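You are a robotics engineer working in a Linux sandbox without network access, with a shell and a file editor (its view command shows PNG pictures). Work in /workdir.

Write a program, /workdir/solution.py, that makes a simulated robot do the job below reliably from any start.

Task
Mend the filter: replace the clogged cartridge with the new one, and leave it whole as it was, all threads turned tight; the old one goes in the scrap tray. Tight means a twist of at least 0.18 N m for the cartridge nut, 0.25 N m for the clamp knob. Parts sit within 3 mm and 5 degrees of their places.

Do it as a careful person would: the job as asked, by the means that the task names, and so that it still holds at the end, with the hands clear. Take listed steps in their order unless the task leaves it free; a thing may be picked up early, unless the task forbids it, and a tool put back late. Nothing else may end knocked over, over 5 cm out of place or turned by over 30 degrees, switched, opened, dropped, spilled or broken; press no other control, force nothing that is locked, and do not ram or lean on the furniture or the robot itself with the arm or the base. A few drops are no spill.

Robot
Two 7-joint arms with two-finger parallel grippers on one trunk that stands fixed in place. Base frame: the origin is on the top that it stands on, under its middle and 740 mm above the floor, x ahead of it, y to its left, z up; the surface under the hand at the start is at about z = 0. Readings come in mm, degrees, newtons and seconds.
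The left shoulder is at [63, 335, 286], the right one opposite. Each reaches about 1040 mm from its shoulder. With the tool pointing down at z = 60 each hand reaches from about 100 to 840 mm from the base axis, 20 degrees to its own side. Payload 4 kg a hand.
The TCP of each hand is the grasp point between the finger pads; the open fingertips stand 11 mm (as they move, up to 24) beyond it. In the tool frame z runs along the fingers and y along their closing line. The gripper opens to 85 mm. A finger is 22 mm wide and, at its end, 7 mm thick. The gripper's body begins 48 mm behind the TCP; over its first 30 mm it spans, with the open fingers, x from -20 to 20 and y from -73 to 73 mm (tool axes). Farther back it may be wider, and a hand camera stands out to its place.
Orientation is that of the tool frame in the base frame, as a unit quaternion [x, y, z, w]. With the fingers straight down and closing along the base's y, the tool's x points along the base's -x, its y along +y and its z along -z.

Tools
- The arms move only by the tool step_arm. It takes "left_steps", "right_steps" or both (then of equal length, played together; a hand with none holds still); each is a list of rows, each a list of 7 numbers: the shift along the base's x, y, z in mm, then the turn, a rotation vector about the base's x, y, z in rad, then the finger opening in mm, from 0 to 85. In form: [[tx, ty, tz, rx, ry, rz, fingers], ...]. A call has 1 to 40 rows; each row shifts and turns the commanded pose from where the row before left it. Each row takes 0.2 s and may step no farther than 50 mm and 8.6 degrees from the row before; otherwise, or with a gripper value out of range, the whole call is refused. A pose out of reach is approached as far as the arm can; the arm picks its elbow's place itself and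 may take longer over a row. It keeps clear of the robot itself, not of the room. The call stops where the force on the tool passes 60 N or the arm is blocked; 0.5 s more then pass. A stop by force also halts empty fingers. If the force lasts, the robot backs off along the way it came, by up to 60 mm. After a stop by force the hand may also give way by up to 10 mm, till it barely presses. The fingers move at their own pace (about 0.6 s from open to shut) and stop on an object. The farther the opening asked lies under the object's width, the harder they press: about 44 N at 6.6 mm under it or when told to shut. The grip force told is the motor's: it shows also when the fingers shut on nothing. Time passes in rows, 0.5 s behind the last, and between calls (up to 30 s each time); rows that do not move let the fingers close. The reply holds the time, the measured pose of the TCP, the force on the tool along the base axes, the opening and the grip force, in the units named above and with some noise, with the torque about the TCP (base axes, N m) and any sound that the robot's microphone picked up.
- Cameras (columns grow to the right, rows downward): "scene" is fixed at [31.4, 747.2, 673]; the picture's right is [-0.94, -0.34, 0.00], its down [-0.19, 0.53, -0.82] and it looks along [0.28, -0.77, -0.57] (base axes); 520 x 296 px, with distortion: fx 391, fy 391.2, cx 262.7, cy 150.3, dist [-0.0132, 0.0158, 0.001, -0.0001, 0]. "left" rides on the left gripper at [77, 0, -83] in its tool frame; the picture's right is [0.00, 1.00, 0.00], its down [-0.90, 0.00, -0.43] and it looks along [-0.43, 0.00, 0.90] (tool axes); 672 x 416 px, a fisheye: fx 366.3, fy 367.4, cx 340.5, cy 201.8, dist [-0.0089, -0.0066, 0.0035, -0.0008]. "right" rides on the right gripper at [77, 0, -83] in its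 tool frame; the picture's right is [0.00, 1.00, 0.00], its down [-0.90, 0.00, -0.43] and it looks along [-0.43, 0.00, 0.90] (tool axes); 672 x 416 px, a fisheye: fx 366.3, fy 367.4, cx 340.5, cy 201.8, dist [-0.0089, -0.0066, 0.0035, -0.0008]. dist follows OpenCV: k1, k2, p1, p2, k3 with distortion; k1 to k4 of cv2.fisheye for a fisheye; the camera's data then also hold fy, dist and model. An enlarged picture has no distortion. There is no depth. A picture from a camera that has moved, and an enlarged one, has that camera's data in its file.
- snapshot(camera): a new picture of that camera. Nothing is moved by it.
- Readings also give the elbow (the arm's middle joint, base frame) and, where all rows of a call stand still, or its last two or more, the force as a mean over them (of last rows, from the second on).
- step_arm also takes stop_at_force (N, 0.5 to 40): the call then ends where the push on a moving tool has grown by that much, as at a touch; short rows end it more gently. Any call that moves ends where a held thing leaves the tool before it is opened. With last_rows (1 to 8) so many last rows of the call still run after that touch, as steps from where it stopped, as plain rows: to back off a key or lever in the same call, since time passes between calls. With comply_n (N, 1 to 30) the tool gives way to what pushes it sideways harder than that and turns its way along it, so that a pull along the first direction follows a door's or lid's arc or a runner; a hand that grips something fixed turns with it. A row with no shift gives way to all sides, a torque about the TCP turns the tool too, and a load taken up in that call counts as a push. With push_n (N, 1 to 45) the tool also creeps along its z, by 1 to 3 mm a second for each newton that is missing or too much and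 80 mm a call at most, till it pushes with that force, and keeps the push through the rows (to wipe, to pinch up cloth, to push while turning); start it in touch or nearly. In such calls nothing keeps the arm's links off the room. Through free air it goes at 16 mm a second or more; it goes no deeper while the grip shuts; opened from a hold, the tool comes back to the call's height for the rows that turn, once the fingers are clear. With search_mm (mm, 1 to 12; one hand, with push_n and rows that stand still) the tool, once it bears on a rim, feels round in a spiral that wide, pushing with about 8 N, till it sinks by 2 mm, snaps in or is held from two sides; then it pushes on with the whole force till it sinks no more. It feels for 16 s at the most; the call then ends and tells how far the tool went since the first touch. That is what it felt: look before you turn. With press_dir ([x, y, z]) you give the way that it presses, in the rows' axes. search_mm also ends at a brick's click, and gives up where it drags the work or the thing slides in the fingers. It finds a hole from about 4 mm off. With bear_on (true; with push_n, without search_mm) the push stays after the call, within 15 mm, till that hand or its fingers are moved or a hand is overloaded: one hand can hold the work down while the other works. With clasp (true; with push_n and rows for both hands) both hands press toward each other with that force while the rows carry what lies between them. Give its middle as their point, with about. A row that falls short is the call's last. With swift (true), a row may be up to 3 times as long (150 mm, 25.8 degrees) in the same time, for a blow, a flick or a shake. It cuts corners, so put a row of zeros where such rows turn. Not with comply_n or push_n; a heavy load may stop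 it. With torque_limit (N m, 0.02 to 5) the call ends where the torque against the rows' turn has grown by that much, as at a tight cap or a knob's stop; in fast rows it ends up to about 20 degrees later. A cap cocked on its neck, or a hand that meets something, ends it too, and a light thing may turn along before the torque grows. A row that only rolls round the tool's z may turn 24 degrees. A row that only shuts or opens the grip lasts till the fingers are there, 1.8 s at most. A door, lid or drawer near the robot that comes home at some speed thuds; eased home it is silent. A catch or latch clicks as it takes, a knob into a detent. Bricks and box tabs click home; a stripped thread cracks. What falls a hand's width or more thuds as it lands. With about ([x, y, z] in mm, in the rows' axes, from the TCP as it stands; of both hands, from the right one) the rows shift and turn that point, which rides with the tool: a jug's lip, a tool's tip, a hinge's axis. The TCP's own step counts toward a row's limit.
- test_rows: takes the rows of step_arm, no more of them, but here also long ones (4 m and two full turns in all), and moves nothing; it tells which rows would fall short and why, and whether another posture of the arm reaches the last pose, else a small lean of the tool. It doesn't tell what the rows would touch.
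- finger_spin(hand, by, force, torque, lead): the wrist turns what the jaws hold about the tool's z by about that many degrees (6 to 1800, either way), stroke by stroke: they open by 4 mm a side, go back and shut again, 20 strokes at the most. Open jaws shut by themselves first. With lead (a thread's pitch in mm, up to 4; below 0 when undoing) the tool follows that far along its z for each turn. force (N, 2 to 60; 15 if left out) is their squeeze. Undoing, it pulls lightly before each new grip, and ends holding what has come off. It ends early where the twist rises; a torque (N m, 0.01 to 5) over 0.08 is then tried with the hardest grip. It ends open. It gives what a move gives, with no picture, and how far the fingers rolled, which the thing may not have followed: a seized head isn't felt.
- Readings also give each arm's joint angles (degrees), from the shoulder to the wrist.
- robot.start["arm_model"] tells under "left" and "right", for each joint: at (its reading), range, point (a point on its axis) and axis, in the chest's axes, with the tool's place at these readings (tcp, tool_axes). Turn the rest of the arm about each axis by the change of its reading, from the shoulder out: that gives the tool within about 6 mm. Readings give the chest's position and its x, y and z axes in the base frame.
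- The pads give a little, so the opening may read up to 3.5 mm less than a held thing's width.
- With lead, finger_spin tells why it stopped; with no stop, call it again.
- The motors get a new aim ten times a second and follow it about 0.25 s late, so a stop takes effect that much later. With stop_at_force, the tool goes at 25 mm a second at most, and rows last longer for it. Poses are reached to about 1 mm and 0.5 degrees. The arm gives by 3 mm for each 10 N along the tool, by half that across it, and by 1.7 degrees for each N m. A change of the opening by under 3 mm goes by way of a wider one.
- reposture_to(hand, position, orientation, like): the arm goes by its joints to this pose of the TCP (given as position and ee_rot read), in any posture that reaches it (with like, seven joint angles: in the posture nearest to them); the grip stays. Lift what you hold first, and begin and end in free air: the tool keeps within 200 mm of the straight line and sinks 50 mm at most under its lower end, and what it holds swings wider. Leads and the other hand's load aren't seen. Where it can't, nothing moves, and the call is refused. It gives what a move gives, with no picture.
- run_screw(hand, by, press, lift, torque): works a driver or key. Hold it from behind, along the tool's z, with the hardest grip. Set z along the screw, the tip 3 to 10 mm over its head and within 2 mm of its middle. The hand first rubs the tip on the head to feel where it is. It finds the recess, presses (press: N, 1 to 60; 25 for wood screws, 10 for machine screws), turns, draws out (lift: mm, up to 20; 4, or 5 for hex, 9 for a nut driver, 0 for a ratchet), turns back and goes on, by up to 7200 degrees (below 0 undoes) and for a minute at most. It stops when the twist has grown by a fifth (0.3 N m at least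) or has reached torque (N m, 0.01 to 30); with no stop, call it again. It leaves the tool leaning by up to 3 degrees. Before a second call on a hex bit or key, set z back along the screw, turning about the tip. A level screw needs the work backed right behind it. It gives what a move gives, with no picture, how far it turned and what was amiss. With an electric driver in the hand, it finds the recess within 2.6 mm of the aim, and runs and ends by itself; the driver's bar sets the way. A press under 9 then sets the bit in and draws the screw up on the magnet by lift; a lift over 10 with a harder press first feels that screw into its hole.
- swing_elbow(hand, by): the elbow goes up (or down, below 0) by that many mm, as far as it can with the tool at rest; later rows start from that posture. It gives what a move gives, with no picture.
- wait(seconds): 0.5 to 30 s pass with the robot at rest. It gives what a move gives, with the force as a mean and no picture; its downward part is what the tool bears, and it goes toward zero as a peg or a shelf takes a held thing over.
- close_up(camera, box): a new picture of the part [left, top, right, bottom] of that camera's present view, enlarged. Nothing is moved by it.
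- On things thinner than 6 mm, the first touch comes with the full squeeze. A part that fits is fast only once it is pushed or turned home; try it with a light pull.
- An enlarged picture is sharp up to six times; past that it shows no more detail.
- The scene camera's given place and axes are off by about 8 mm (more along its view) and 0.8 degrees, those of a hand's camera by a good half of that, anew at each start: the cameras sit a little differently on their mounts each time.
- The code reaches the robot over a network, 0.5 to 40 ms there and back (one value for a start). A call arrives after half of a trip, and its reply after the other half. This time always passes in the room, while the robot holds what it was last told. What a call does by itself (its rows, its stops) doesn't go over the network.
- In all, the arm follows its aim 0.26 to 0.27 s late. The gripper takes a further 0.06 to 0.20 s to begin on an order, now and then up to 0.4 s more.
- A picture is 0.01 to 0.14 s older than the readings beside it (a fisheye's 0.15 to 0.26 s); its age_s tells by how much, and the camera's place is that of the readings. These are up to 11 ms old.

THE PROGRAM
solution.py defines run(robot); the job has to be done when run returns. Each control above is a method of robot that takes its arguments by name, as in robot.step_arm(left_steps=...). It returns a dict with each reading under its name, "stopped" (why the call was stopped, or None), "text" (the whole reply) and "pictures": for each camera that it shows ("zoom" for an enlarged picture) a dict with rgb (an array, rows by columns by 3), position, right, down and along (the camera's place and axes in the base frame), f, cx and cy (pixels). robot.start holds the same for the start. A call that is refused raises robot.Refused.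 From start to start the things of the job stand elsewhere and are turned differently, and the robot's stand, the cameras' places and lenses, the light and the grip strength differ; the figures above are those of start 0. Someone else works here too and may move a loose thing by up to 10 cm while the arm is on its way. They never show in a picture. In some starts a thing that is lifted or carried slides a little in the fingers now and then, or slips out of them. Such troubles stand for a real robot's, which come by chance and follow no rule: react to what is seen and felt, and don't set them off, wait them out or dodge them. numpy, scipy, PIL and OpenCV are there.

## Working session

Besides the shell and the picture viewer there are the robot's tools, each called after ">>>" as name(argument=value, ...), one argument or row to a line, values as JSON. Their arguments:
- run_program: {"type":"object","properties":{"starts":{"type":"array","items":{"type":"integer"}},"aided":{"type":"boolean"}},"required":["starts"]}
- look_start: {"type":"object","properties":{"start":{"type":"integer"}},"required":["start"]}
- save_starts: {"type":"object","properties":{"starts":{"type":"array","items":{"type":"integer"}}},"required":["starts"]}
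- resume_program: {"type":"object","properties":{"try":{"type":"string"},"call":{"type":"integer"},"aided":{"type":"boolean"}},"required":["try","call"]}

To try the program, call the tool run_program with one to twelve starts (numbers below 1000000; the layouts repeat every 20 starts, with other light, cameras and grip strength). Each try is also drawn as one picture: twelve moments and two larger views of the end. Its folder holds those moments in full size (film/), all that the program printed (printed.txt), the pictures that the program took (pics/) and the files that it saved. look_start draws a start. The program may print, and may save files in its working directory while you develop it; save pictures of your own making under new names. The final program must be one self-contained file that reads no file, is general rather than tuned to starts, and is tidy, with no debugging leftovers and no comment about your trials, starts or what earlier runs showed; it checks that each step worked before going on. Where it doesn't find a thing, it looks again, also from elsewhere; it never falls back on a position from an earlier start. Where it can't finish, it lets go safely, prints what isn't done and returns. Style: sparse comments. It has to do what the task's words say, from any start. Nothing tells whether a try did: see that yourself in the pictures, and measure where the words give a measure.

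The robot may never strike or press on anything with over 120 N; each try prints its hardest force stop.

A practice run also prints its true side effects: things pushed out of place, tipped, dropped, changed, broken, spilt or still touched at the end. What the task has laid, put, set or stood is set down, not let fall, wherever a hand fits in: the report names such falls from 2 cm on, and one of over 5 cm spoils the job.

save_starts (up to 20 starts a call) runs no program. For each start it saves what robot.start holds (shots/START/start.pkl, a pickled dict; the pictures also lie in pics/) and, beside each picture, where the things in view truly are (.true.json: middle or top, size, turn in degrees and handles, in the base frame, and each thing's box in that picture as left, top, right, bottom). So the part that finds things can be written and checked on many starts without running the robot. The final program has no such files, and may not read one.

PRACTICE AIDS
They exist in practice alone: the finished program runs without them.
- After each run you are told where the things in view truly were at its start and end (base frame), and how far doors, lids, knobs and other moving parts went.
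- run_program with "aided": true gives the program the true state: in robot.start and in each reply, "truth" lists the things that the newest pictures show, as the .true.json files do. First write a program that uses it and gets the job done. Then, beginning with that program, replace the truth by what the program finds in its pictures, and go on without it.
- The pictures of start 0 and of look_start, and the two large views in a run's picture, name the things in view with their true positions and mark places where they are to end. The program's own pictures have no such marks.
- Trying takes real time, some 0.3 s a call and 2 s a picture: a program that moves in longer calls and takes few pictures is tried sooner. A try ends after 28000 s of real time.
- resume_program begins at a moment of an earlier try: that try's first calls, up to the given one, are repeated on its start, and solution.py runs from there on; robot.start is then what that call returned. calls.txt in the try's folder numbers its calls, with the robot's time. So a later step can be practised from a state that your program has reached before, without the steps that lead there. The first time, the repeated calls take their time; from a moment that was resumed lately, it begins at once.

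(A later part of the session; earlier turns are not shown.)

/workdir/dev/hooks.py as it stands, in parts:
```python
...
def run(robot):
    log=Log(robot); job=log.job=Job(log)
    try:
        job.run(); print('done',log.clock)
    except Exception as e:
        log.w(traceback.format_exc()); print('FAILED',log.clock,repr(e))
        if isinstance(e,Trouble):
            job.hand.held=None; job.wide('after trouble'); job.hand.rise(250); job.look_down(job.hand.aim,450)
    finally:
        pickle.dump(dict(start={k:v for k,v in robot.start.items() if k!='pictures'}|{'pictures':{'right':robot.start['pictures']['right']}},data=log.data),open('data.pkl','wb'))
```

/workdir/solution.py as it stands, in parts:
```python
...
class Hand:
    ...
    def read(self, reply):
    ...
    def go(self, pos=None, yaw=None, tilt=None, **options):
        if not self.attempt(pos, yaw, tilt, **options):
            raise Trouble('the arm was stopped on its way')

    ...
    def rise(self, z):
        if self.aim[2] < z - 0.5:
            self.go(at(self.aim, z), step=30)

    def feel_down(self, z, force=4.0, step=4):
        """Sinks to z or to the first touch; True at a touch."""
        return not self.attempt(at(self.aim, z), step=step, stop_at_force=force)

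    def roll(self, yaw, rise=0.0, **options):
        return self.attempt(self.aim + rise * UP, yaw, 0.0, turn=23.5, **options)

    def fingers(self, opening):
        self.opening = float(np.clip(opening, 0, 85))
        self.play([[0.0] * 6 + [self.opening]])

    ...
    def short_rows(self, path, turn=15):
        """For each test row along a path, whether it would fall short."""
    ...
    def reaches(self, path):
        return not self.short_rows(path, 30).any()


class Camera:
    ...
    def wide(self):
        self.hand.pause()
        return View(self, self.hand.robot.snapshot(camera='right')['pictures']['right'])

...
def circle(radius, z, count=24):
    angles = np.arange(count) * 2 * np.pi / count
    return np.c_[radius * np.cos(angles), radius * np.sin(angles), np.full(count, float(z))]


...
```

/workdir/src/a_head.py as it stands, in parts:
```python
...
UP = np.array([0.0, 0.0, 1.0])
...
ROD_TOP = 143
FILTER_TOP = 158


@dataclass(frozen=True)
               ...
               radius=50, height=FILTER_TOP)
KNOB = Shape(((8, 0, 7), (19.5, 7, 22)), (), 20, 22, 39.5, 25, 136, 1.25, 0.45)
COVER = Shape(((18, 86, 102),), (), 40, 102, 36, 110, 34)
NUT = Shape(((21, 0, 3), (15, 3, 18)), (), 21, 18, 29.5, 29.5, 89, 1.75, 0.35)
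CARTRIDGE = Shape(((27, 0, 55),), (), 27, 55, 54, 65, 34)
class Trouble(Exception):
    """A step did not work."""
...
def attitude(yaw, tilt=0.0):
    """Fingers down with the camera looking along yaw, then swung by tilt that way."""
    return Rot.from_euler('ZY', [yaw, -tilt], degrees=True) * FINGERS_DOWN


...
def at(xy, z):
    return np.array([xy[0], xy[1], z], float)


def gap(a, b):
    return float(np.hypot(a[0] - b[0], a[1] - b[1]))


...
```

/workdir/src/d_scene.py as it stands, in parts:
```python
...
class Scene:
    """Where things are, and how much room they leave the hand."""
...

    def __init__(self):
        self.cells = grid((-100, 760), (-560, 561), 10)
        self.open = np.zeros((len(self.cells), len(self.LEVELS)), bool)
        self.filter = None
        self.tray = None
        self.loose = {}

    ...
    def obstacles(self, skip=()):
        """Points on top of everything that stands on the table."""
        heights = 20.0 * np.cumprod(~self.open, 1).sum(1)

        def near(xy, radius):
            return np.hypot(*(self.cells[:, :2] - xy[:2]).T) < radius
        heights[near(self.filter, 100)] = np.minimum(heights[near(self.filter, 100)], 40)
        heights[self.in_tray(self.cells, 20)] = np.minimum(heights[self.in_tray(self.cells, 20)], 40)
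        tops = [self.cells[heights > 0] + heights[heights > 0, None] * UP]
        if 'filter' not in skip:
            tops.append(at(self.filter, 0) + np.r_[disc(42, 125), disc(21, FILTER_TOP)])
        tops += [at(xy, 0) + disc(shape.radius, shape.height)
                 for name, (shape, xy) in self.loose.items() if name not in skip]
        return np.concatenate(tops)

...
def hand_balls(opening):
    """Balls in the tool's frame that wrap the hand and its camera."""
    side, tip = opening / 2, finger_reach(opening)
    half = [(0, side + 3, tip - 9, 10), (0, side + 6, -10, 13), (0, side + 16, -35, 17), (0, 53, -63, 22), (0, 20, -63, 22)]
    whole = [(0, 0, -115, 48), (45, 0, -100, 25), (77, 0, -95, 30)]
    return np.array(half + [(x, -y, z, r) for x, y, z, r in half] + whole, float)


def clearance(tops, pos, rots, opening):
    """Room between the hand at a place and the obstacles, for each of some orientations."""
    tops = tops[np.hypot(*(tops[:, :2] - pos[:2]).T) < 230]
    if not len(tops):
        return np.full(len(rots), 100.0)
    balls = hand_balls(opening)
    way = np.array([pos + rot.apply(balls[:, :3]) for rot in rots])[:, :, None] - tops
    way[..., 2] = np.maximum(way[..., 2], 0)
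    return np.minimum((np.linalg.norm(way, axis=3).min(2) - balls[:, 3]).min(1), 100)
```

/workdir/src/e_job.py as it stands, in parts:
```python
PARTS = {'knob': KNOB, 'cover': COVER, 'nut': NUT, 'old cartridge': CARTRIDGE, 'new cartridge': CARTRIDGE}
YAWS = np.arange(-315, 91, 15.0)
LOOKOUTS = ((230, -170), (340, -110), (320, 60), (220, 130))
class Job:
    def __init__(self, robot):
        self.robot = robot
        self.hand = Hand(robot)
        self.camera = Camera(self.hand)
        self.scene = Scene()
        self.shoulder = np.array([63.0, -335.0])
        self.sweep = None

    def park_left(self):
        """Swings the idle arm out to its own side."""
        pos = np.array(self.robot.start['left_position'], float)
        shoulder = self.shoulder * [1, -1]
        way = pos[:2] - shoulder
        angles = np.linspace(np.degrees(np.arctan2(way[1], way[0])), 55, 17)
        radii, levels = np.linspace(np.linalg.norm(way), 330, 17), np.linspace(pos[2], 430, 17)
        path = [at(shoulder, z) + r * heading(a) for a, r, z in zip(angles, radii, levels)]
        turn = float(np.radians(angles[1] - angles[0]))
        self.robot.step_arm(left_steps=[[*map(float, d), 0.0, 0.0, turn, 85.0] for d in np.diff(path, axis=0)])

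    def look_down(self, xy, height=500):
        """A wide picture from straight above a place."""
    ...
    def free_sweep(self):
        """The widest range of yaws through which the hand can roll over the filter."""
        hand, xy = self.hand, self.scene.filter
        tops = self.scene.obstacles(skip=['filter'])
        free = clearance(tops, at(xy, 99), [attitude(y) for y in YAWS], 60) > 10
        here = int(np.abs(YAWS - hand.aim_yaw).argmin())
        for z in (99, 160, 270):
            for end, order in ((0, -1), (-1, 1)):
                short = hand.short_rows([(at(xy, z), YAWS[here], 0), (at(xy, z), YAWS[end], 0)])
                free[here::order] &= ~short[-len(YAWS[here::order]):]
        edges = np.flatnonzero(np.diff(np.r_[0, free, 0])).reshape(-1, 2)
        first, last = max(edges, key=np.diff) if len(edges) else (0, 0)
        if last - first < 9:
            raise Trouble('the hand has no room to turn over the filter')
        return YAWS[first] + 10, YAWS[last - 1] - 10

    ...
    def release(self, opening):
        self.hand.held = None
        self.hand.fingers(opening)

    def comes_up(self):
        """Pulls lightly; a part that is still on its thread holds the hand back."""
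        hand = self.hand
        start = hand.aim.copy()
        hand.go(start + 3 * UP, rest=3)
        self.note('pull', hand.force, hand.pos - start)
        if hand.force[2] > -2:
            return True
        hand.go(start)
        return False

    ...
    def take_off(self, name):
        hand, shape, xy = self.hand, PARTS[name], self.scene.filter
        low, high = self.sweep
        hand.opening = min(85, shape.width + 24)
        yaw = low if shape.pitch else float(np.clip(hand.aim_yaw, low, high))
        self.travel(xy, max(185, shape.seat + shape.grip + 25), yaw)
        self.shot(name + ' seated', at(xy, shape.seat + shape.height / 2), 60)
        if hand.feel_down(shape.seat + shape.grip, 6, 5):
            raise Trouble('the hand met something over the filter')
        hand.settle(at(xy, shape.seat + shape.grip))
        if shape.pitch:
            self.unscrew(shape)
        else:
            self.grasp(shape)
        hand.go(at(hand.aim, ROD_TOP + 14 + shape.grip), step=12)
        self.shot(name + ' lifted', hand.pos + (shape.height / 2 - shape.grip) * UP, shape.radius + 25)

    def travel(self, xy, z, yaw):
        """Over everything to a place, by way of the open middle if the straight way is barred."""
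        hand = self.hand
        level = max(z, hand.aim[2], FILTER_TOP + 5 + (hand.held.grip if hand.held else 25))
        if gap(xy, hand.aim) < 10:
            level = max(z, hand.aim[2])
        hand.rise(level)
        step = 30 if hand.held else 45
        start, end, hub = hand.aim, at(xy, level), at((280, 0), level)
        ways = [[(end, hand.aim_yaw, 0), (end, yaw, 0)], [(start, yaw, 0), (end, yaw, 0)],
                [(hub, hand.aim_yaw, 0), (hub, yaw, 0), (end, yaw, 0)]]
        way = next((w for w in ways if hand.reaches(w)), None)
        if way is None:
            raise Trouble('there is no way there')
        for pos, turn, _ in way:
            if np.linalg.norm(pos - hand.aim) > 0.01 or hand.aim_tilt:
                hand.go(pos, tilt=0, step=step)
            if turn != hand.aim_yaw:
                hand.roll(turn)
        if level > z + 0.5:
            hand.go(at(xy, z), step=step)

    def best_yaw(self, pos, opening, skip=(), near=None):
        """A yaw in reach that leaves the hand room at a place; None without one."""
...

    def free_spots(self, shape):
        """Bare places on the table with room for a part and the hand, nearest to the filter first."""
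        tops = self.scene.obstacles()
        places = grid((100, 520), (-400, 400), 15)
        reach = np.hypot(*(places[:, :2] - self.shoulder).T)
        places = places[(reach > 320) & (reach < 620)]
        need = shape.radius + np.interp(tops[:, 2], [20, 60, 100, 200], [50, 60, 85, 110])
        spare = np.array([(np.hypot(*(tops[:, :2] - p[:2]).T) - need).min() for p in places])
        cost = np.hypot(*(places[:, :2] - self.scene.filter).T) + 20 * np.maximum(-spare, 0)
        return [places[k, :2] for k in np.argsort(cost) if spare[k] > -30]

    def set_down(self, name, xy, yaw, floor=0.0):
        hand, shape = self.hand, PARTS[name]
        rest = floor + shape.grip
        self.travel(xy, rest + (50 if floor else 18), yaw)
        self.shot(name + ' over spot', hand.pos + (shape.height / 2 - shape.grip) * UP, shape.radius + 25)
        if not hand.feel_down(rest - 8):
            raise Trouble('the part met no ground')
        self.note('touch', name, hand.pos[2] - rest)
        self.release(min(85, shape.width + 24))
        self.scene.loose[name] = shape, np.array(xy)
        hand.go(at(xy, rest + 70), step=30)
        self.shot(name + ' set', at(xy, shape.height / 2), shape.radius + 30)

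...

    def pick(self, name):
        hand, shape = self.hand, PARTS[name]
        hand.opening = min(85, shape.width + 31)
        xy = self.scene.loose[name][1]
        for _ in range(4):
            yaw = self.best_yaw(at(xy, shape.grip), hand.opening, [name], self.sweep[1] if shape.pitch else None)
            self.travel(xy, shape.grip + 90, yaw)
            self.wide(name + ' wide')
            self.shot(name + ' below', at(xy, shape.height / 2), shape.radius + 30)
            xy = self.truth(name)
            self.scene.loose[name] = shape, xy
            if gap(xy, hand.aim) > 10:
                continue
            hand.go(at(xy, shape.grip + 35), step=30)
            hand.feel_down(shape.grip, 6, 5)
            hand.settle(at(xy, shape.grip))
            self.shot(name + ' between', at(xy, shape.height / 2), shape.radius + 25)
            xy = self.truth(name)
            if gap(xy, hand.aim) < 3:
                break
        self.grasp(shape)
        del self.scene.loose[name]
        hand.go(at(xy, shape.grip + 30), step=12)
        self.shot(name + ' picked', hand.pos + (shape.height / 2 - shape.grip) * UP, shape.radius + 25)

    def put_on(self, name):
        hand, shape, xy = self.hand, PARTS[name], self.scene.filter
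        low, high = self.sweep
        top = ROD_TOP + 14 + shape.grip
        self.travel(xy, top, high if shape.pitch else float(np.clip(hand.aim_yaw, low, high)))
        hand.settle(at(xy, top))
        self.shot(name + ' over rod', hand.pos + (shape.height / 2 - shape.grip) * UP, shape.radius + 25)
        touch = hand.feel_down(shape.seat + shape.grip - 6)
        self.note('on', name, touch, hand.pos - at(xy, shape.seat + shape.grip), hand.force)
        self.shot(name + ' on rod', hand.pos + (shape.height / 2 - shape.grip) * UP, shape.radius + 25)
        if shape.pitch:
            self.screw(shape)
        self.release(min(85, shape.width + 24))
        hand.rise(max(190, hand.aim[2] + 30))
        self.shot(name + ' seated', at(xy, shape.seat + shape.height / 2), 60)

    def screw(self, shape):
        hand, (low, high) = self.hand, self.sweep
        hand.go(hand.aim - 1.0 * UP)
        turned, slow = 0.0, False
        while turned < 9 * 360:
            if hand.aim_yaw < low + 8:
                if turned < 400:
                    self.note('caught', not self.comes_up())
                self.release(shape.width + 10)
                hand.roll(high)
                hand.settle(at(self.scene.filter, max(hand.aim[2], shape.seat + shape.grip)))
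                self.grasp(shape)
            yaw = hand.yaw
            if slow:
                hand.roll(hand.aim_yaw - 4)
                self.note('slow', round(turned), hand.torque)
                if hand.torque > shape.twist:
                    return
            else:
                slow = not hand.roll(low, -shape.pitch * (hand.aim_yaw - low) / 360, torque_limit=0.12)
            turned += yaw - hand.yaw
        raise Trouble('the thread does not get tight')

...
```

View /workdir/view/a.png

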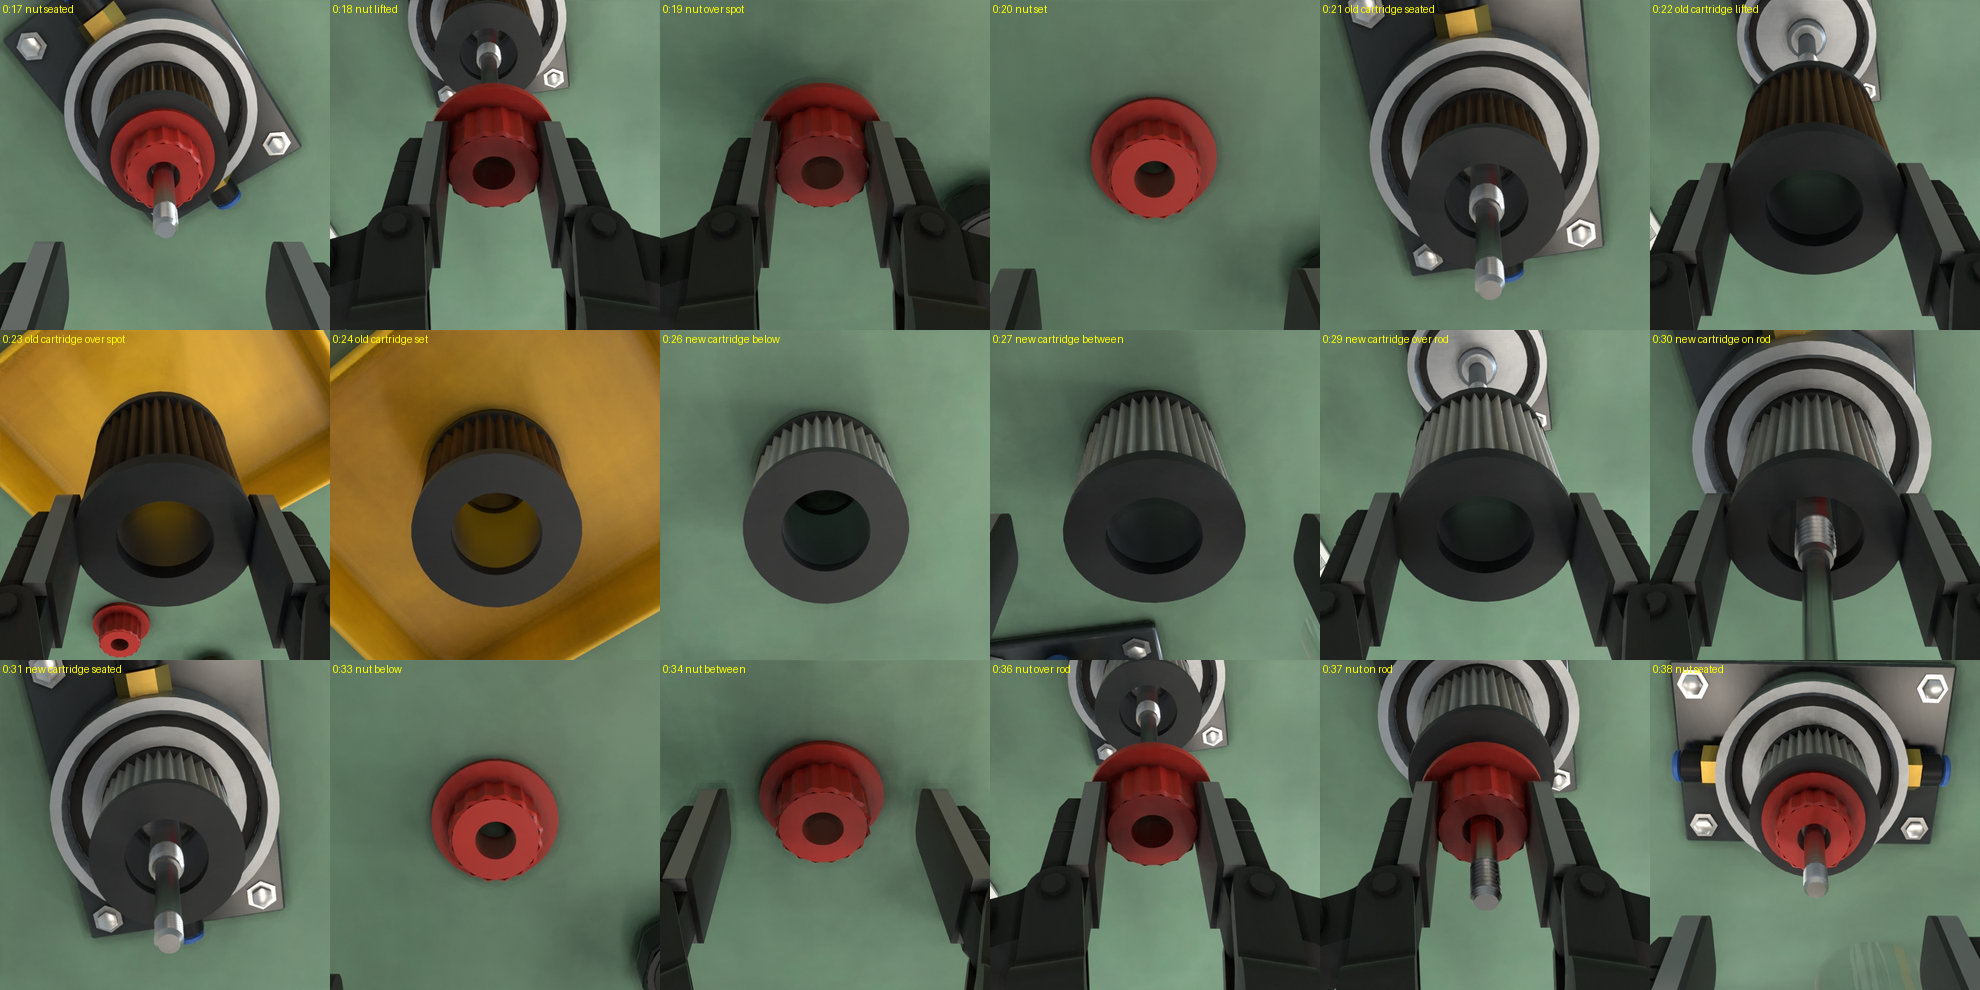

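```bash
cd /workdir; python - <<'E'
s=open('src/d_scene.py').read()
s=s.replace('''    def __init__(self):
        self.cells''','''    def __init__(self, shoulders):
        self.shoulders = shoulders
        self.cells''')
s=s.replace('''        if 'filter' not in skip:''','''        tops += [at(xy, 0) + circle(70, 350) for xy in self.shoulders]
        if 'filter' not in skip:''')
old=s[s.index("def clearance"):]
s=s.replace(old,'''def clearance(tops, pos, rot, opening):
    """Room between the hand in a pose and the obstacles."""
    balls = hand_balls(opening)
    way = (pos + rot.apply(balls[:, :3]))[:, None] - tops[np.hypot(*(tops[:, :2] - pos[:2]).T) < 260]
    way[..., 2] = np.maximum(way[..., 2], 0)
    return (np.linalg.norm(way, axis=2).min(1, initial=200) - balls[:, 3]).min()
''')
open('src/d_scene.py','w').write(s)
s=open('src/e_job.py').read()
s=s.replace('''        self.scene = Scene()
        self.shoulder = np.array([63.0, -335.0])
''','''        start = robot.start
        self.shoulder, self.left_shoulder = (
            at(start['arm_model'][side]['point'][0], 0) + start['chest position'] for side in ('right', 'left'))
        self.scene = Scene((self.shoulder, self.left_shoulder))
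''')
s=s.replace('''        shoulder = self.shoulder * [1, -1]
        way = pos[:2] - shoulder
''','''        way = (pos - self.left_shoulder)[:2]
''').replace("path = [at(shoulder, z)","path = [at(self.left_shoulder, z)")
s=s.replace("free = clearance(tops, at(xy, 99), [attitude(y) for y in YAWS], 60) > 10","free = np.array([clearance(tops, at(xy, 99), attitude(y), 60) > 10 for y in YAWS])")
s=s.replace("for z in (99, 160, 270):","for z in (99, 135, 190, 270):")
s=s.replace('''hand.go(start + 3 * UP, rest=3)''','''hand.go(start + 4 * UP, rest=3)''').replace("hand.force[2] > -2:","hand.force[2] > -2.5:")
s=s.replace("self.travel(xy, max(185, shape.seat + shape.grip + 25), yaw)","self.travel(at(xy, max(185, shape.seat + shape.grip + 25)), yaw)")
old=s[s.index("    def travel("):s.index("    def free_spots")]
s=s.replace(old,'''    def travel(self, pos, yaw, tilt=0.0):
        """Over everything to a pose, by way of the open middle if the straight way is barred."""
        hand = self.hand
        level = max(pos[2], hand.aim[2])
        if gap(pos, hand.aim) > 10 or abs(yaw - hand.aim_yaw) > 10:
            level = max(level, FILTER_TOP + 5 + (hand.held.grip if hand.held else 25))
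        hand.rise(level)
        start, end, hub = hand.aim, at(pos, level), at((280, 0), level)
        ways = [[(end, hand.aim_yaw, 0), (end, yaw, 0)], [(start, hand.aim_yaw, 0), (start, yaw, 0), (end, yaw, 0)],
                [(hub, hand.aim_yaw, 0), (hub, yaw, 0)]]
        way = next((w for w in ways if hand.reaches(w + [(end, yaw, tilt)])), None)
        if way is None:
            raise Trouble('there is no way there')
        for place, turn, lean in way + [(end, yaw, tilt), (pos, yaw, tilt)]:
            if turn != hand.aim_yaw:
                hand.roll(turn)
            elif np.linalg.norm(place - hand.aim) > 0.01 or lean != hand.aim_tilt:
                hand.go(place, tilt=lean, step=30 if hand.held else 45)

    def stance(self, point, depth, opening, skip=(), near=None, tilts=(0,)):
        """A pose in reach, with room for the hand, that has a point depth mm ahead of the TCP; or None."""
        hand = self.hand
        near = hand.aim_yaw if near is None else near
        tops = self.scene.obstacles(skip)
        for tilt in tilts:
            poses = []
            for yaw in (hand.aim_yaw, *YAWS[1:-1]):
                rot = attitude(yaw, tilt)
                pos = point - depth * rot.apply(UP)
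                room = clearance(tops, pos, rot, opening)
                if room > 2 and 268 < np.linalg.norm(pos - WRIST * rot.apply(UP) - self.shoulder) < 725:
                    poses.append((abs(yaw - near) / 25 - min(room, 28), pos, float(yaw)))
            for _, pos, yaw in sorted(poses, key=lambda p: p[0])[:12]:
                if not hand.short_rows([(at(pos, 230), yaw, tilt), (pos, yaw, tilt)], 30)[-2:].any():
                    return pos, yaw, tilt
        return None

''')
s=s.replace("self.shoulder).T)","self.shoulder[:2]).T)")
old=s[s.index("    def set_down("):s.index("    def pick(")]
s=s.replace(old,'''    def set_down(self, name, pose, margin):
        hand, shape = self.hand, PARTS[name]
        pos, yaw, tilt = pose
        rest = pos[2] + shape.radius * abs(np.sin(np.radians(tilt)))
        self.travel(at(pos, rest + margin), yaw, tilt)
        self.shot(name + ' over spot', hand.pos + (shape.height / 2 - shape.grip) * UP, shape.radius + 25)
        if not hand.feel_down(rest - 8):
            raise Trouble('the part met no ground')
        self.note('touch', name, hand.pos[2] - rest)
        xy = (hand.pos + shape.grip * hand.rot.apply(UP))[:2]
        self.release(min(85, shape.width + 24))
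        self.scene.loose[name] = shape, xy
        hand.go(at(pos, rest + 70), step=30)
        self.shot(name + ' set', at(xy, shape.height / 2), shape.radius + 30)

    def park(self, name):
        shape = PARTS[name]
        for xy in self.free_spots(shape)[:12]:
            pose = self.stance(at(xy, 0), shape.grip, shape.width + 24)
            if pose:
                return self.set_down(name, pose, 18)
        raise Trouble('there is no room on the table')

    def scrap(self, name):
        middle = at(self.scene.tray[0], 4)
        outward = at(middle - self.shoulder, 0) / gap(middle, self.shoulder)
        pose = (self.stance(middle, CARTRIDGE.grip, 78)
                or self.stance(middle + 18 * outward, CARTRIDGE.grip, 78, tilts=(0, -7, 7, -14, 14, -20, 20)))
        if not pose:
            raise Trouble('the tray is out of reach')
        self.set_down(name, pose, 50)

''')
s=s.replace('''            yaw = self.best_yaw(at(xy, shape.grip), hand.opening, [name], self.sweep[1] if shape.pitch else None)
            self.travel(xy, shape.grip + 90, yaw)''','''            _, yaw, _ = self.stance(at(xy, 0), shape.grip, hand.opening, [name], self.sweep[1] if shape.pitch else None)
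            self.travel(at(xy, shape.grip + 90), yaw)''')
s=s.replace("self.travel(xy, top, high","self.travel(at(xy, top), high")
s=s.replace('''                if hand.torque > shape.twist:
                    return''','''                firm += hand.torque > shape.twist
                if firm == 2:
                    return''').replace("turned, slow = 0.0, False","turned, slow, firm = 0.0, False, 0")
open('src/e_job.py','w').write(s)
s=open('src/a_head.py').read()
s=s.replace("FILTER_TOP = 158\n","FILTER_TOP = 158\nWRIST = 310\n").replace("1.25, 0.45)","1.25, 0.42)").replace("1.75, 0.35)","1.75, 0.3)")
open('src/a_head.py','w').write(s)
s=open('dev/hooks.py').read()
s=s.replace('''            job.hand.held=None; job.wide('after trouble'); job.hand.rise(250); job.look_down(job.hand.aim,450)''','''            try:
                job.hand.held=None; job.wide('after trouble'); job.hand.fingers(85); job.hand.rise(250); job.look_down(job.hand.aim,450)
                for xy in LOOKOUTS: job.look_down(xy)
            except Exception: pass''')
open('dev/hooks.py','w').write(s)
E
cat src/[a-e]_*.py dev/hooks.py > solution.py; python -m pyflakes solution.py 2>&1 | head
```

```text
python3.13: No module named pyflakes
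```

>>> run_program(
  starts=[1,2,4,5,6,7,8,9,12,13,14,16],
  aided=true,
)

```text
start 1: the program ran to its end; ended at 717 s after 485 calls; force stops 0; side effects: none; picture: runs/013_start1/film.png
truly, at the start (base frame, mm): new cartridge middle [334.0, 97.0, 28.0], turned 59.0 degrees; filter cover middle [285.0, 200.0, 85.0], turned -90.0 degrees; cartridge nut middle [285.0, 200.0, 98.0], turned -90.0 degrees; clamp knob middle [285.0, 200.0, 147.0], turned -90.0 degrees; clogged cartridge middle [285.0, 200.0, 62.0], turned -90.0 degrees; scrap top [228.0, -160.0, 4.0], turned -66.0 degrees; leaflet middle [633.0, 74.0, 133.0], turned -82.0 degrees; scrap tray middle [228.0, -160.0, 20.0], turned -66.0 degrees
truly, at the end (base frame, mm): new cartridge middle [284.0, 200.0, 62.0], turned 59.0 degrees; filter cover middle [285.0, 200.0, 85.0], turned -90.0 degrees; cartridge nut middle [285.0, 200.0, 98.0], turned 51.0 degrees; clamp knob middle [285.0, 200.0, 147.0], turned -74.0 degrees; clogged cartridge middle [234.0, -147.0, 32.0], turned -94.0 degrees; scrap top [228.0, -160.0, 4.0], turned -66.0 degrees; leaflet middle [633.0, 74.0, 133.0], turned -82.0 degrees
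done 716.6

start 2: the program ran to its end; ended at 187 s after 142 calls; force stops 0; side effects: none; picture: runs/013_start2/film.png
truly, at the start (base frame, mm): new cartridge middle [30.0, 162.0, 28.0], turned 155.0 degrees; filter cover middle [235.0, 150.0, 85.0], turned -90.0 degrees; cartridge nut middle [235.0, 150.0, 98.0], turned -90.0 degrees; clamp knob middle [235.0, 150.0, 147.0], turned -90.0 degrees; clogged cartridge middle [235.0, 150.0, 62.0], turned -90.0 degrees; scrap top [361.0, -148.0, 4.0], turned -95.0 degrees; leaflet middle [503.0, 176.0, 133.0], turned -100.0 degrees; scrap tray middle [361.0, -148.0, 20.0], turned -95.0 degrees
truly, at the end (base frame, mm): new cartridge middle [30.0, 162.0, 28.0], turned 155.0 degrees; filter cover middle [236.0, 151.0, 85.0], turned -89.0 degrees; cartridge nut middle [235.0, 150.0, 98.0], turned -90.0 degrees; clamp knob middle [190.0, 6.0, 11.0], turned 34.0 degrees; clogged cartridge middle [235.0, 150.0, 62.0], turned -90.0 degrees; scrap top [361.0, -148.0, 4.0], turned -95.0 degrees; scrap tray middle [361.0, -148.0, 20.0], turned -95.0 degrees; leaflet middle [503.0, 176.0, 133.0], turned -100.0 degrees
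FAILED 170.7 Trouble('there is no way there')

start 4: the program ran to its end; ended at 687 s after 462 calls; force stops 0; side effects: none; picture: runs/013_start4/film.png
truly, at the start (base frame, mm): new cartridge middle [176.0, 29.0, 28.0], turned 160.0 degrees; filter cover middle [285.0, 100.0, 85.0], turned -90.0 degrees; cartridge nut middle [285.0, 100.0, 98.0], turned -90.0 degrees; clamp knob middle [285.0, 100.0, 147.0], turned -90.0 degrees; clogged cartridge middle [285.0, 100.0, 62.0], turned -90.0 degrees; scrap top [373.0, -162.0, 4.0], turned -70.0 degrees; scrap tray middle [373.0, -162.0, 20.0], turned -70.0 degrees; leaflet middle [650.0, 122.0, 133.0], turned -96.0 degrees
truly, at the end (base frame, mm): new cartridge middle [284.0, 100.0, 62.0], turned 160.0 degrees; filter cover middle [284.0, 99.0, 85.0], turned -90.0 degrees; cartridge nut middle [285.0, 100.0, 98.0], turned 47.0 degrees; clamp knob middle [285.0, 100.0, 147.0], turned -77.0 degrees; clogged cartridge middle [375.0, -159.0, 32.0], turned -90.0 degrees; scrap top [373.0, -162.0, 4.0], turned -70.0 degrees; scrap tray middle [373.0, -162.0, 20.0], turned -70.0 degrees; leaflet middle [650.0, 122.0, 133.0], turned -96.0 degrees
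done 686.7

start 5: the program ran to its end; ended at 686 s after 601 calls; force stops 0; side effects: none; picture: runs/013_start5/film.png
truly, at the start (base frame, mm): new cartridge middle [226.0, 83.0, 28.0], turned -81.0 degrees; filter cover middle [135.0, 200.0, 85.0], turned -90.0 degrees; cartridge nut middle [135.0, 200.0, 98.0], turned -90.0 degrees; clamp knob middle [135.0, 200.0, 147.0], turned -90.0 degrees; clogged cartridge middle [135.0, 200.0, 62.0], turned -90.0 degrees; scrap top [104.0, -152.0, 4.0], turned -105.0 degrees; leaflet middle [462.0, 90.0, 133.0], turned -97.0 degrees; scrap tray middle [104.0, -152.0, 20.0], turned -105.0 degrees
truly, at the end (base frame, mm): new cartridge middle [135.0, 201.0, 62.0], turned -81.0 degrees; filter cover middle [371.0, -249.0, 51.0], turned -90.0 degrees; cartridge nut middle [276.0, 246.0, 9.0], turned 0.0 degrees; clamp knob middle [176.0, -10.0, 11.0], turned 34.0 degrees; clogged cartridge middle [99.0, -128.0, 32.0], turned -122.0 degrees; scrap top [104.0, -152.0, 4.0], turned -105.0 degrees; leaflet middle [462.0, 90.0, 133.0], turned -97.0 degrees
FAILED 668.1 Slipped('a part slipped out of the fingers')

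start 6: the program ran to its end; ended at 715 s after 492 calls; force stops 0; side effects: none; picture: runs/013_start6/film.png
truly, at the start (base frame, mm): new cartridge middle [357.0, 65.0, 28.0], turned 178.0 degrees; filter cover middle [285.0, 200.0, 85.0], turned -90.0 degrees; cartridge nut middle [285.0, 200.0, 98.0], turned -90.0 degrees; clamp knob middle [285.0, 200.0, 147.0], turned -90.0 degrees; clogged cartridge middle [285.0, 200.0, 62.0], turned -90.0 degrees; scrap top [178.0, -110.0, 4.0], turned -107.0 degrees; leaflet middle [563.0, 243.0, 133.0], turned -100.0 degrees; scrap tray middle [178.0, -110.0, 20.0], turned -107.0 degrees
truly, at the end (base frame, mm): new cartridge middle [285.0, 200.0, 62.0], turned 178.0 degrees; filter cover middle [285.0, 200.0, 85.0], turned -90.0 degrees; cartridge nut middle [285.0, 200.0, 98.0], turned 53.0 degrees; clamp knob middle [285.0, 200.0, 147.0], turned -66.0 degrees; clogged cartridge middle [191.0, -100.0, 32.0], turned -90.0 degrees; scrap top [178.0, -110.0, 4.0], turned -107.0 degrees; leaflet middle [563.0, 243.0, 133.0], turned -100.0 degrees; scrap tray middle [178.0, -110.0, 20.0], turned -107.0 degrees
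done 715.5

start 7: the program ran to its end; ended at 724 s after 488 calls; force stops 0; side effects: none; picture: runs/013_start7/film.png
truly, at the start (base frame, mm): new cartridge middle [280.0, 67.0, 28.0], turned 162.0 degrees; filter cover middle [285.0, 250.0, 85.0], turned -90.0 degrees; cartridge nut middle [285.0, 250.0, 98.0], turned -90.0 degrees; clamp knob middle [285.0, 250.0, 147.0], turned -90.0 degrees; clogged cartridge middle [285.0, 250.0, 62.0], turned -90.0 degrees; scrap top [363.0, -80.0, 4.0], turned -64.0 degrees; leaflet middle [594.0, 339.0, 133.0], turned -104.0 degrees; scrap tray middle [363.0, -80.0, 20.0], turned -64.0 degrees
truly, at the end (base frame, mm): new cartridge middle [285.0, 251.0, 62.0], turned 161.0 degrees; filter cover middle [285.0, 250.0, 85.0], turned -90.0 degrees; cartridge nut middle [285.0, 250.0, 98.0], turned 52.0 degrees; clamp knob middle [285.0, 250.0, 147.0], turned -62.0 degrees; clogged cartridge middle [362.0, -82.0, 32.0], turned -90.0 degrees; scrap top [363.0, -80.0, 4.0], turned -64.0 degrees; leaflet middle [594.0, 339.0, 133.0], turned -104.0 degrees; scrap tray middle [363.0, -80.0, 20.0], turned -64.0 degrees
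done 724.2

start 8: the program ran to its end; ended at 693 s after 463 calls; force stops 0; side effects: none; picture: runs/013_start8/film.png
truly, at the start (base frame, mm): new cartridge middle [111.0, 44.0, 28.0], turned -10.0 degrees; filter cover middle [235.0, 150.0, 85.0], turned -90.0 degrees; cartridge nut middle [235.0, 150.0, 98.0], turned -90.0 degrees; clamp knob middle [235.0, 150.0, 147.0], turned -90.0 degrees; clogged cartridge middle [235.0, 150.0, 62.0], turned -90.0 degrees; scrap top [172.0, -142.0, 4.0], turned 168.0 degrees; leaflet middle [478.0, 171.0, 133.0], turned -72.0 degrees
truly, at the end (base frame, mm): new cartridge middle [235.0, 149.0, 62.0], turned -9.0 degrees; filter cover middle [235.0, 150.0, 85.0], turned -90.0 degrees; cartridge nut middle [235.0, 150.0, 98.0], turned 56.0 degrees; clamp knob middle [235.0, 150.0, 147.0], turned -64.0 degrees; clogged cartridge middle [177.0, -131.0, 32.0], turned -90.0 degrees; scrap top [172.0, -142.0, 4.0], turned 168.0 degrees; leaflet middle [478.0, 171.0, 133.0], turned -72.0 degrees; scrap tray middle [172.0, -142.0, 20.0], turned 168.0 degrees
done 693.3

start 9: the program ran to its end; ended at 1053 s after 860 calls; force stops 0; side effects: none; picture: runs/013_start9/film.png
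truly, at the start (base frame, mm): new cartridge middle [231.0, 91.0, 28.0], turned 87.0 degrees; filter cover middle [185.0, 250.0, 85.0], turned -90.0 degrees; cartridge nut middle [185.0, 250.0, 98.0], turned -90.0 degrees; clamp knob middle [185.0, 250.0, 147.0], turned -90.0 degrees; clogged cartridge middle [185.0, 250.0, 62.0], turned -90.0 degrees; scrap top [153.0, -38.0, 4.0], turned -97.0 degrees; leaflet middle [463.0, 262.0, 133.0], turned -86.0 degrees; scrap tray middle [153.0, -38.0, 20.0], turned -97.0 degrees
truly, at the end (base frame, mm): new cartridge middle [185.0, 249.0, 62.0], turned 87.0 degrees; filter cover middle [184.0, 251.0, 85.0], turned -90.0 degrees; cartridge nut middle [185.0, 250.0, 98.0], turned -78.0 degrees; clamp knob middle [185.0, 250.0, 147.0], turned 58.0 degrees; clogged cartridge middle [161.0, -39.0, 32.0], turned -89.0 degrees; scrap top [153.0, -38.0, 4.0], turned -97.0 degrees; leaflet middle [463.0, 262.0, 133.0], turned -86.0 degrees; scrap tray middle [153.0, -38.0, 20.0], turned -97.0 degrees
done 1053.3

start 12: the program ran to its end; ended at 30 s after 33 calls; force stops 0; side effects: none; picture: runs/013_start12/film.png
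truly, at the start (base frame, mm): new cartridge middle [352.0, -135.0, 28.0], turned 134.0 degrees; filter cover middle [285.0, 50.0, 85.0], turned -90.0 degrees; cartridge nut middle [285.0, 50.0, 98.0], turned -90.0 degrees; clamp knob middle [285.0, 50.0, 147.0], turned -90.0 degrees; clogged cartridge middle [285.0, 50.0, 62.0], turned -90.0 degrees; scrap top [345.0, -273.0, 4.0], turned -91.0 degrees; leaflet middle [576.0, 14.0, 133.0], turned -80.0 degrees; scrap tray middle [345.0, -273.0, 20.0], turned -91.0 degrees
truly, at the end (base frame, mm): new cartridge middle [352.0, -135.0, 28.0], turned 134.0 degrees; filter cover middle [285.0, 50.0, 85.0], turned -90.0 degrees; cartridge nut middle [285.0, 50.0, 98.0], turned -90.0 degrees; clamp knob middle [285.0, 50.0, 147.0], turned -90.0 degrees; clogged cartridge middle [285.0, 50.0, 62.0], turned -90.0 degrees; scrap top [345.0, -273.0, 4.0], turned -91.0 degrees; leaflet middle [576.0, 14.0, 133.0], turned -80.0 degrees; scrap tray middle [345.0, -273.0, 20.0], turned -91.0 degrees
FAILED 17.3 Trouble('the arm was stopped on its way')

start 13: the program ran to its end; ended at 700 s after 473 calls; force stops 0; side effects: none; picture: runs/013_start13/film.png
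truly, at the start (base frame, mm): new cartridge middle [155.0, 120.0, 28.0], turned -174.0 degrees; filter cover middle [235.0, 250.0, 85.0], turned -90.0 degrees; cartridge nut middle [235.0, 250.0, 98.0], turned -90.0 degrees; clamp knob middle [235.0, 250.0, 147.0], turned -90.0 degrees; clogged cartridge middle [235.0, 250.0, 62.0], turned -90.0 degrees; scrap top [257.0, -122.0, 4.0], turned -55.0 degrees; scrap tray middle [257.0, -122.0, 20.0], turned -55.0 degrees; leaflet middle [599.0, 253.0, 133.0], turned -94.0 degrees
truly, at the end (base frame, mm): new cartridge middle [235.0, 251.0, 62.0], turned -175.0 degrees; filter cover middle [235.0, 250.0, 85.0], turned -85.0 degrees; cartridge nut middle [235.0, 250.0, 98.0], turned 38.0 degrees; clamp knob middle [235.0, 250.0, 147.0], turned -40.0 degrees; clogged cartridge middle [259.0, -126.0, 32.0], turned -90.0 degrees; scrap top [257.0, -122.0, 4.0], turned -55.0 degrees; leaflet middle [599.0, 253.0, 133.0], turned -94.0 degrees
done 699.8

start 14: the program ran to its end; ended at 694 s after 469 calls; force stops 0; side effects: none; picture: runs/013_start14/film.png
truly, at the start (base frame, mm): new cartridge middle [93.0, 152.0, 28.0], turned 104.0 degrees; filter cover middle [285.0, 200.0, 85.0], turned -90.0 degrees; cartridge nut middle [285.0, 200.0, 98.0], turned -90.0 degrees; clamp knob middle [285.0, 200.0, 147.0], turned -90.0 degrees; clogged cartridge middle [285.0, 200.0, 62.0], turned -90.0 degrees; scrap top [213.0, -146.0, 4.0], turned -126.0 degrees; leaflet middle [585.0, 293.0, 133.0], turned -101.0 degrees; scrap tray middle [213.0, -146.0, 20.0], turned -126.0 degrees
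truly, at the end (base frame, mm): new cartridge middle [285.0, 201.0, 62.0], turned 104.0 degrees; filter cover middle [286.0, 200.0, 85.0], turned -90.0 degrees; cartridge nut middle [285.0, 200.0, 98.0], turned 75.0 degrees; clamp knob middle [285.0, 200.0, 147.0], turned -68.0 degrees; clogged cartridge middle [217.0, -131.0, 32.0], turned -86.0 degrees; scrap top [213.0, -146.0, 4.0], turned -126.0 degrees; leaflet middle [585.0, 293.0, 133.0], turned -101.0 degrees; scrap tray middle [213.0, -146.0, 20.0], turned -126.0 degrees
done 693.9

start 16: the program ran to its end; ended at 826 s after 610 calls; force stops 0; side effects: none; picture: runs/013_start16/film.png
truly, at the start (base frame, mm): new cartridge middle [96.0, 60.0, 28.0], turned -16.0 degrees; filter cover middle [185.0, 200.0, 85.0], turned -90.0 degrees; cartridge nut middle [185.0, 200.0, 98.0], turned -90.0 degrees; clamp knob middle [185.0, 200.0, 147.0], turned -90.0 degrees; clogged cartridge middle [185.0, 200.0, 62.0], turned -90.0 degrees; scrap top [235.0, -167.0, 4.0], turned -87.0 degrees; leaflet middle [548.0, 123.0, 133.0], turned -85.0 degrees
truly, at the end (base frame, mm): new cartridge middle [185.0, 201.0, 62.0], turned -16.0 degrees; filter cover middle [186.0, 200.0, 85.0], turned -90.0 degrees; cartridge nut middle [185.0, 200.0, 98.0], turned -64.0 degrees; clamp knob middle [185.0, 200.0, 147.0], turned -10.0 degrees; clogged cartridge middle [256.0, -153.0, 32.0], turned -95.0 degrees; scrap top [235.0, -167.0, 4.0], turned -87.0 degrees; leaflet middle [548.0, 123.0, 133.0], turned -85.0 degrees
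done 826.2
```

```bash
cd /workdir; for s in 2 5 12; do echo == $s; grep -B7 Traceback runs/013_start$s/log.txt | cut -c1-300; done; grep -h "# axis" runs/013*/log.txt | sed 's/np.float64//g'; for s in 1 4 5 6 7 8 9 13 14 16; do echo $s $(grep "# on\|# touch" runs/013_start$s/log.txt | sed 's/  # //; s/cartridge//; s/True//; s/\] \[.*//; s/touch/t/' | tr '\n' ';'); done
```

```text
== 2
117 wait 0 169.6 p [235.5, 151.0, 265.9] yaw 80.0 F [-0.18, 0.01, -0.87] T [0.01, -0.03, 0.02] w 35.1 gf 28.5
118 close_up 14 cover lifted [('ter cover', [235.0, 150.0, 208.0], 0)]
119 test_rows every row is in reach
120 step_a 1 170.7 p [235.3, 150.7, 272.2] yaw 80.0 F [0.6, -0.4, -1.3] T [0.03, 0.03, -0.03] w 35.1 gf 28.6
121 test_rows right hand would fall short: row 1, 2, 3 (row 1: joint 6, 7 at its end (1 is at the shoulder); short by 12.0 mm and 0.0 degrees; another posture of th
122 test_rows right hand would fall short: row 3, 4 (row 3: joint 6, 7 at its end (1 is at the shoulder); short by 13.0 mm and 0.0 degrees; another posture of the a
123 test_rows right hand would fall short: row 3 (row 3: joint 6, 7 at its end (1 is at the shoulder); short by 13.0 mm and 0.0 degrees; another posture of the arm 
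Traceback (most recent call last):
== 5
575 wait 0 662.5 p [279.0, 245.8, 30.2] yaw -135.0 F [-0.3, -0.05, 0.04] T [0.01, -0.01, -0.02] w 60.3 gf 0.0
576 close_up 34 nut between [('ridge nut', [279.0, 246.0, 9.0], 0)]
577 step_a 1 664.3 p [279.0, 245.8, 30.1] yaw -135.0 F [0.17, 0.09, 0.01] T [0.02, -0.03, -0.01] w 28.7 gf 38.7
578 step_a 3 665.4 p [278.1, 246.1, 60.6] yaw -135.0 F [0.5, -0.3, -0.1] T [0.02, 0.01, 0.0] w 28.7 gf 39.1
579 wait 0 666.4 p [278.2, 246.0, 60.2] yaw -135.0 F [0.19, -0.01, -0.27] T [0.01, -0.03, 0.0] w 28.7 gf 38.9
580 close_up 35 nut picked [('ridge nut', [278.0, 246.0, 39.0], 0)]
581 step_a 5 668.1 p [276.4, 245.9, 194.6] yaw -135.0 F [-0.1, -0.5, 0.1] T [-0.01, -0.03, 0.0] w 13.8 gf 3.2 heard: thud
Traceback (most recent call last):
== 12
9 step_a 4 11.8 p [379.6, -73.0, 395.8] yaw 0.1 F [0.0, -1.1, -0.7] T [0.01, -0.01, -0.01] w 85.4 gf 0.0 right hand out of reach, approached as far as the arm can: row 1 (row 1: joint 1, 6 at its end (1 is at the shoulder); short by 6.0 mm and 0.0 degrees)
10 wait 0 12.8 p [379.5, -73.1, 395.6] yaw 0.1 F [-0.19, 0.07, 0.05] T [-0.01, 0.02, 0.02] w 85.4 gf 0.1
11 snapshot 2  []
12 step_a 6 13.7 p [378.6, -70.9, 396.9] yaw -0.4 F [0.5, -0.1, 0.5] T [-0.01, 0.01, -0.01] w 85.4 gf 0.0 right hand out of reach, approached as far as the arm can: row 1 (row 1: joint 1, 6 at its end (1 is at the shoulder); short by 37.0 mm and 0.0 degrees)
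13 wait 0 14.7 p [378.6, -71.0, 396.8] yaw -0.4 F [-0.05, -0.14, -0.03] T [0.02, -0.02, 0.01] w 85.4 gf 0.1
14 snapshot 3  []
15 step_a 4 17.3 p [298.5, -22.1, 350.6] yaw -0.3 F [-0.3, -0.4, 0.3] T [0.0, -0.04, 0.02] w 85.4 gf 0.1 right hand out of reach, approached as far as the arm can: row 3 (row 3: joint 1 at its end (1 is at the shoulder); short by 11.0 mm and 1.0 degrees)
Traceback (most recent call last):
1 t knob 2.1;t cover -1.6;t nut -0.4;t old 1.5;on new [1.01 0.6 6.8 ;on nut [ 0.21 0.5 10.9 ;on cover [ 0.01 1.1 -0.8 ;on knob [0.41 0. 5.2 ;
4 t knob 1.9;t cover -0.3;t nut 0.0;t old -0.3;on new [-0.64 -0.12 0.5 ;on nut [ 0.26 0.58 10.8 ;on cover [-0.04 -0.52 1.2 ;on knob [-0.04 -0.02 8.4 ;
5 t knob 2.8;t cover -0.2;t nut -0.1;t old -1.8;on new [0.35 0.82 0.5 ;
6 t knob 1.3;t cover -1.4;t nut -1.6;t old -0.9;on new [-0.06 -0.23 -0.1 ;on nut [ 0.14 0.27 10.5 ;on cover [ 0.24 -0.13 -0.2 ;on knob [-0.06 0.47 6.7 ;
7 t knob 1.6;t cover -1.1;t nut -0.8;t old -0.6;on new [-0.06 -0. 0.6 ;on nut [0.34 0.3 9.1 ;on cover [ 0.94 0.4 -0.9 ;on knob [0.14 0.7 6.5 ;
8 t knob 1.8;t cover -0.4;t nut -1.1;t old -1.31;on new [0.69 0.27 0.8 ;on nut [-0.11 -0.43 11.1 ;on cover [ 0.79 -0.03 -0.9 ;on knob [-0.11 -0.23 6.3 ;
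9 t knob 2.3;t cover -0.4;t nut -1.6;t old 0.3;on new [ 0.3 -0.92 -0.4 ;on nut [ 0.2 0.18 10.7 ;on cover [ 0.4 1.28 -0.4 ;on knob [0.8 0.28 7.5 ;
13 t knob 2.4;t cover -1.0;t nut -1.4;t old 7.0;on new [-0.14 0.52 -0.2 ;on nut [-0.04 -0.28 7.7 ;on cover [0.76 0.42 0.1 ;on knob [0.16 0.12 5.6 ;
14 t knob 1.2;t cover -1.9;t nut -0.6;t old -0.21;on new [-0.24 -0.88 0.1 ;on nut [-0.14 0.12 9.6 ;on cover [ 0.36 0.52 -0.1 ;on knob [-0.24 0.32 4.6 ;
16 t knob 2.4;t cover -2.0;t nut -2.7;t old -0.4;on new [0.05 0.7 1. ;on nut [ 0.45 -0.5 10.2 ;on cover [1.25 0.4 0.4 ;on knob [ 0.15 -0.2 6.7 ;
```

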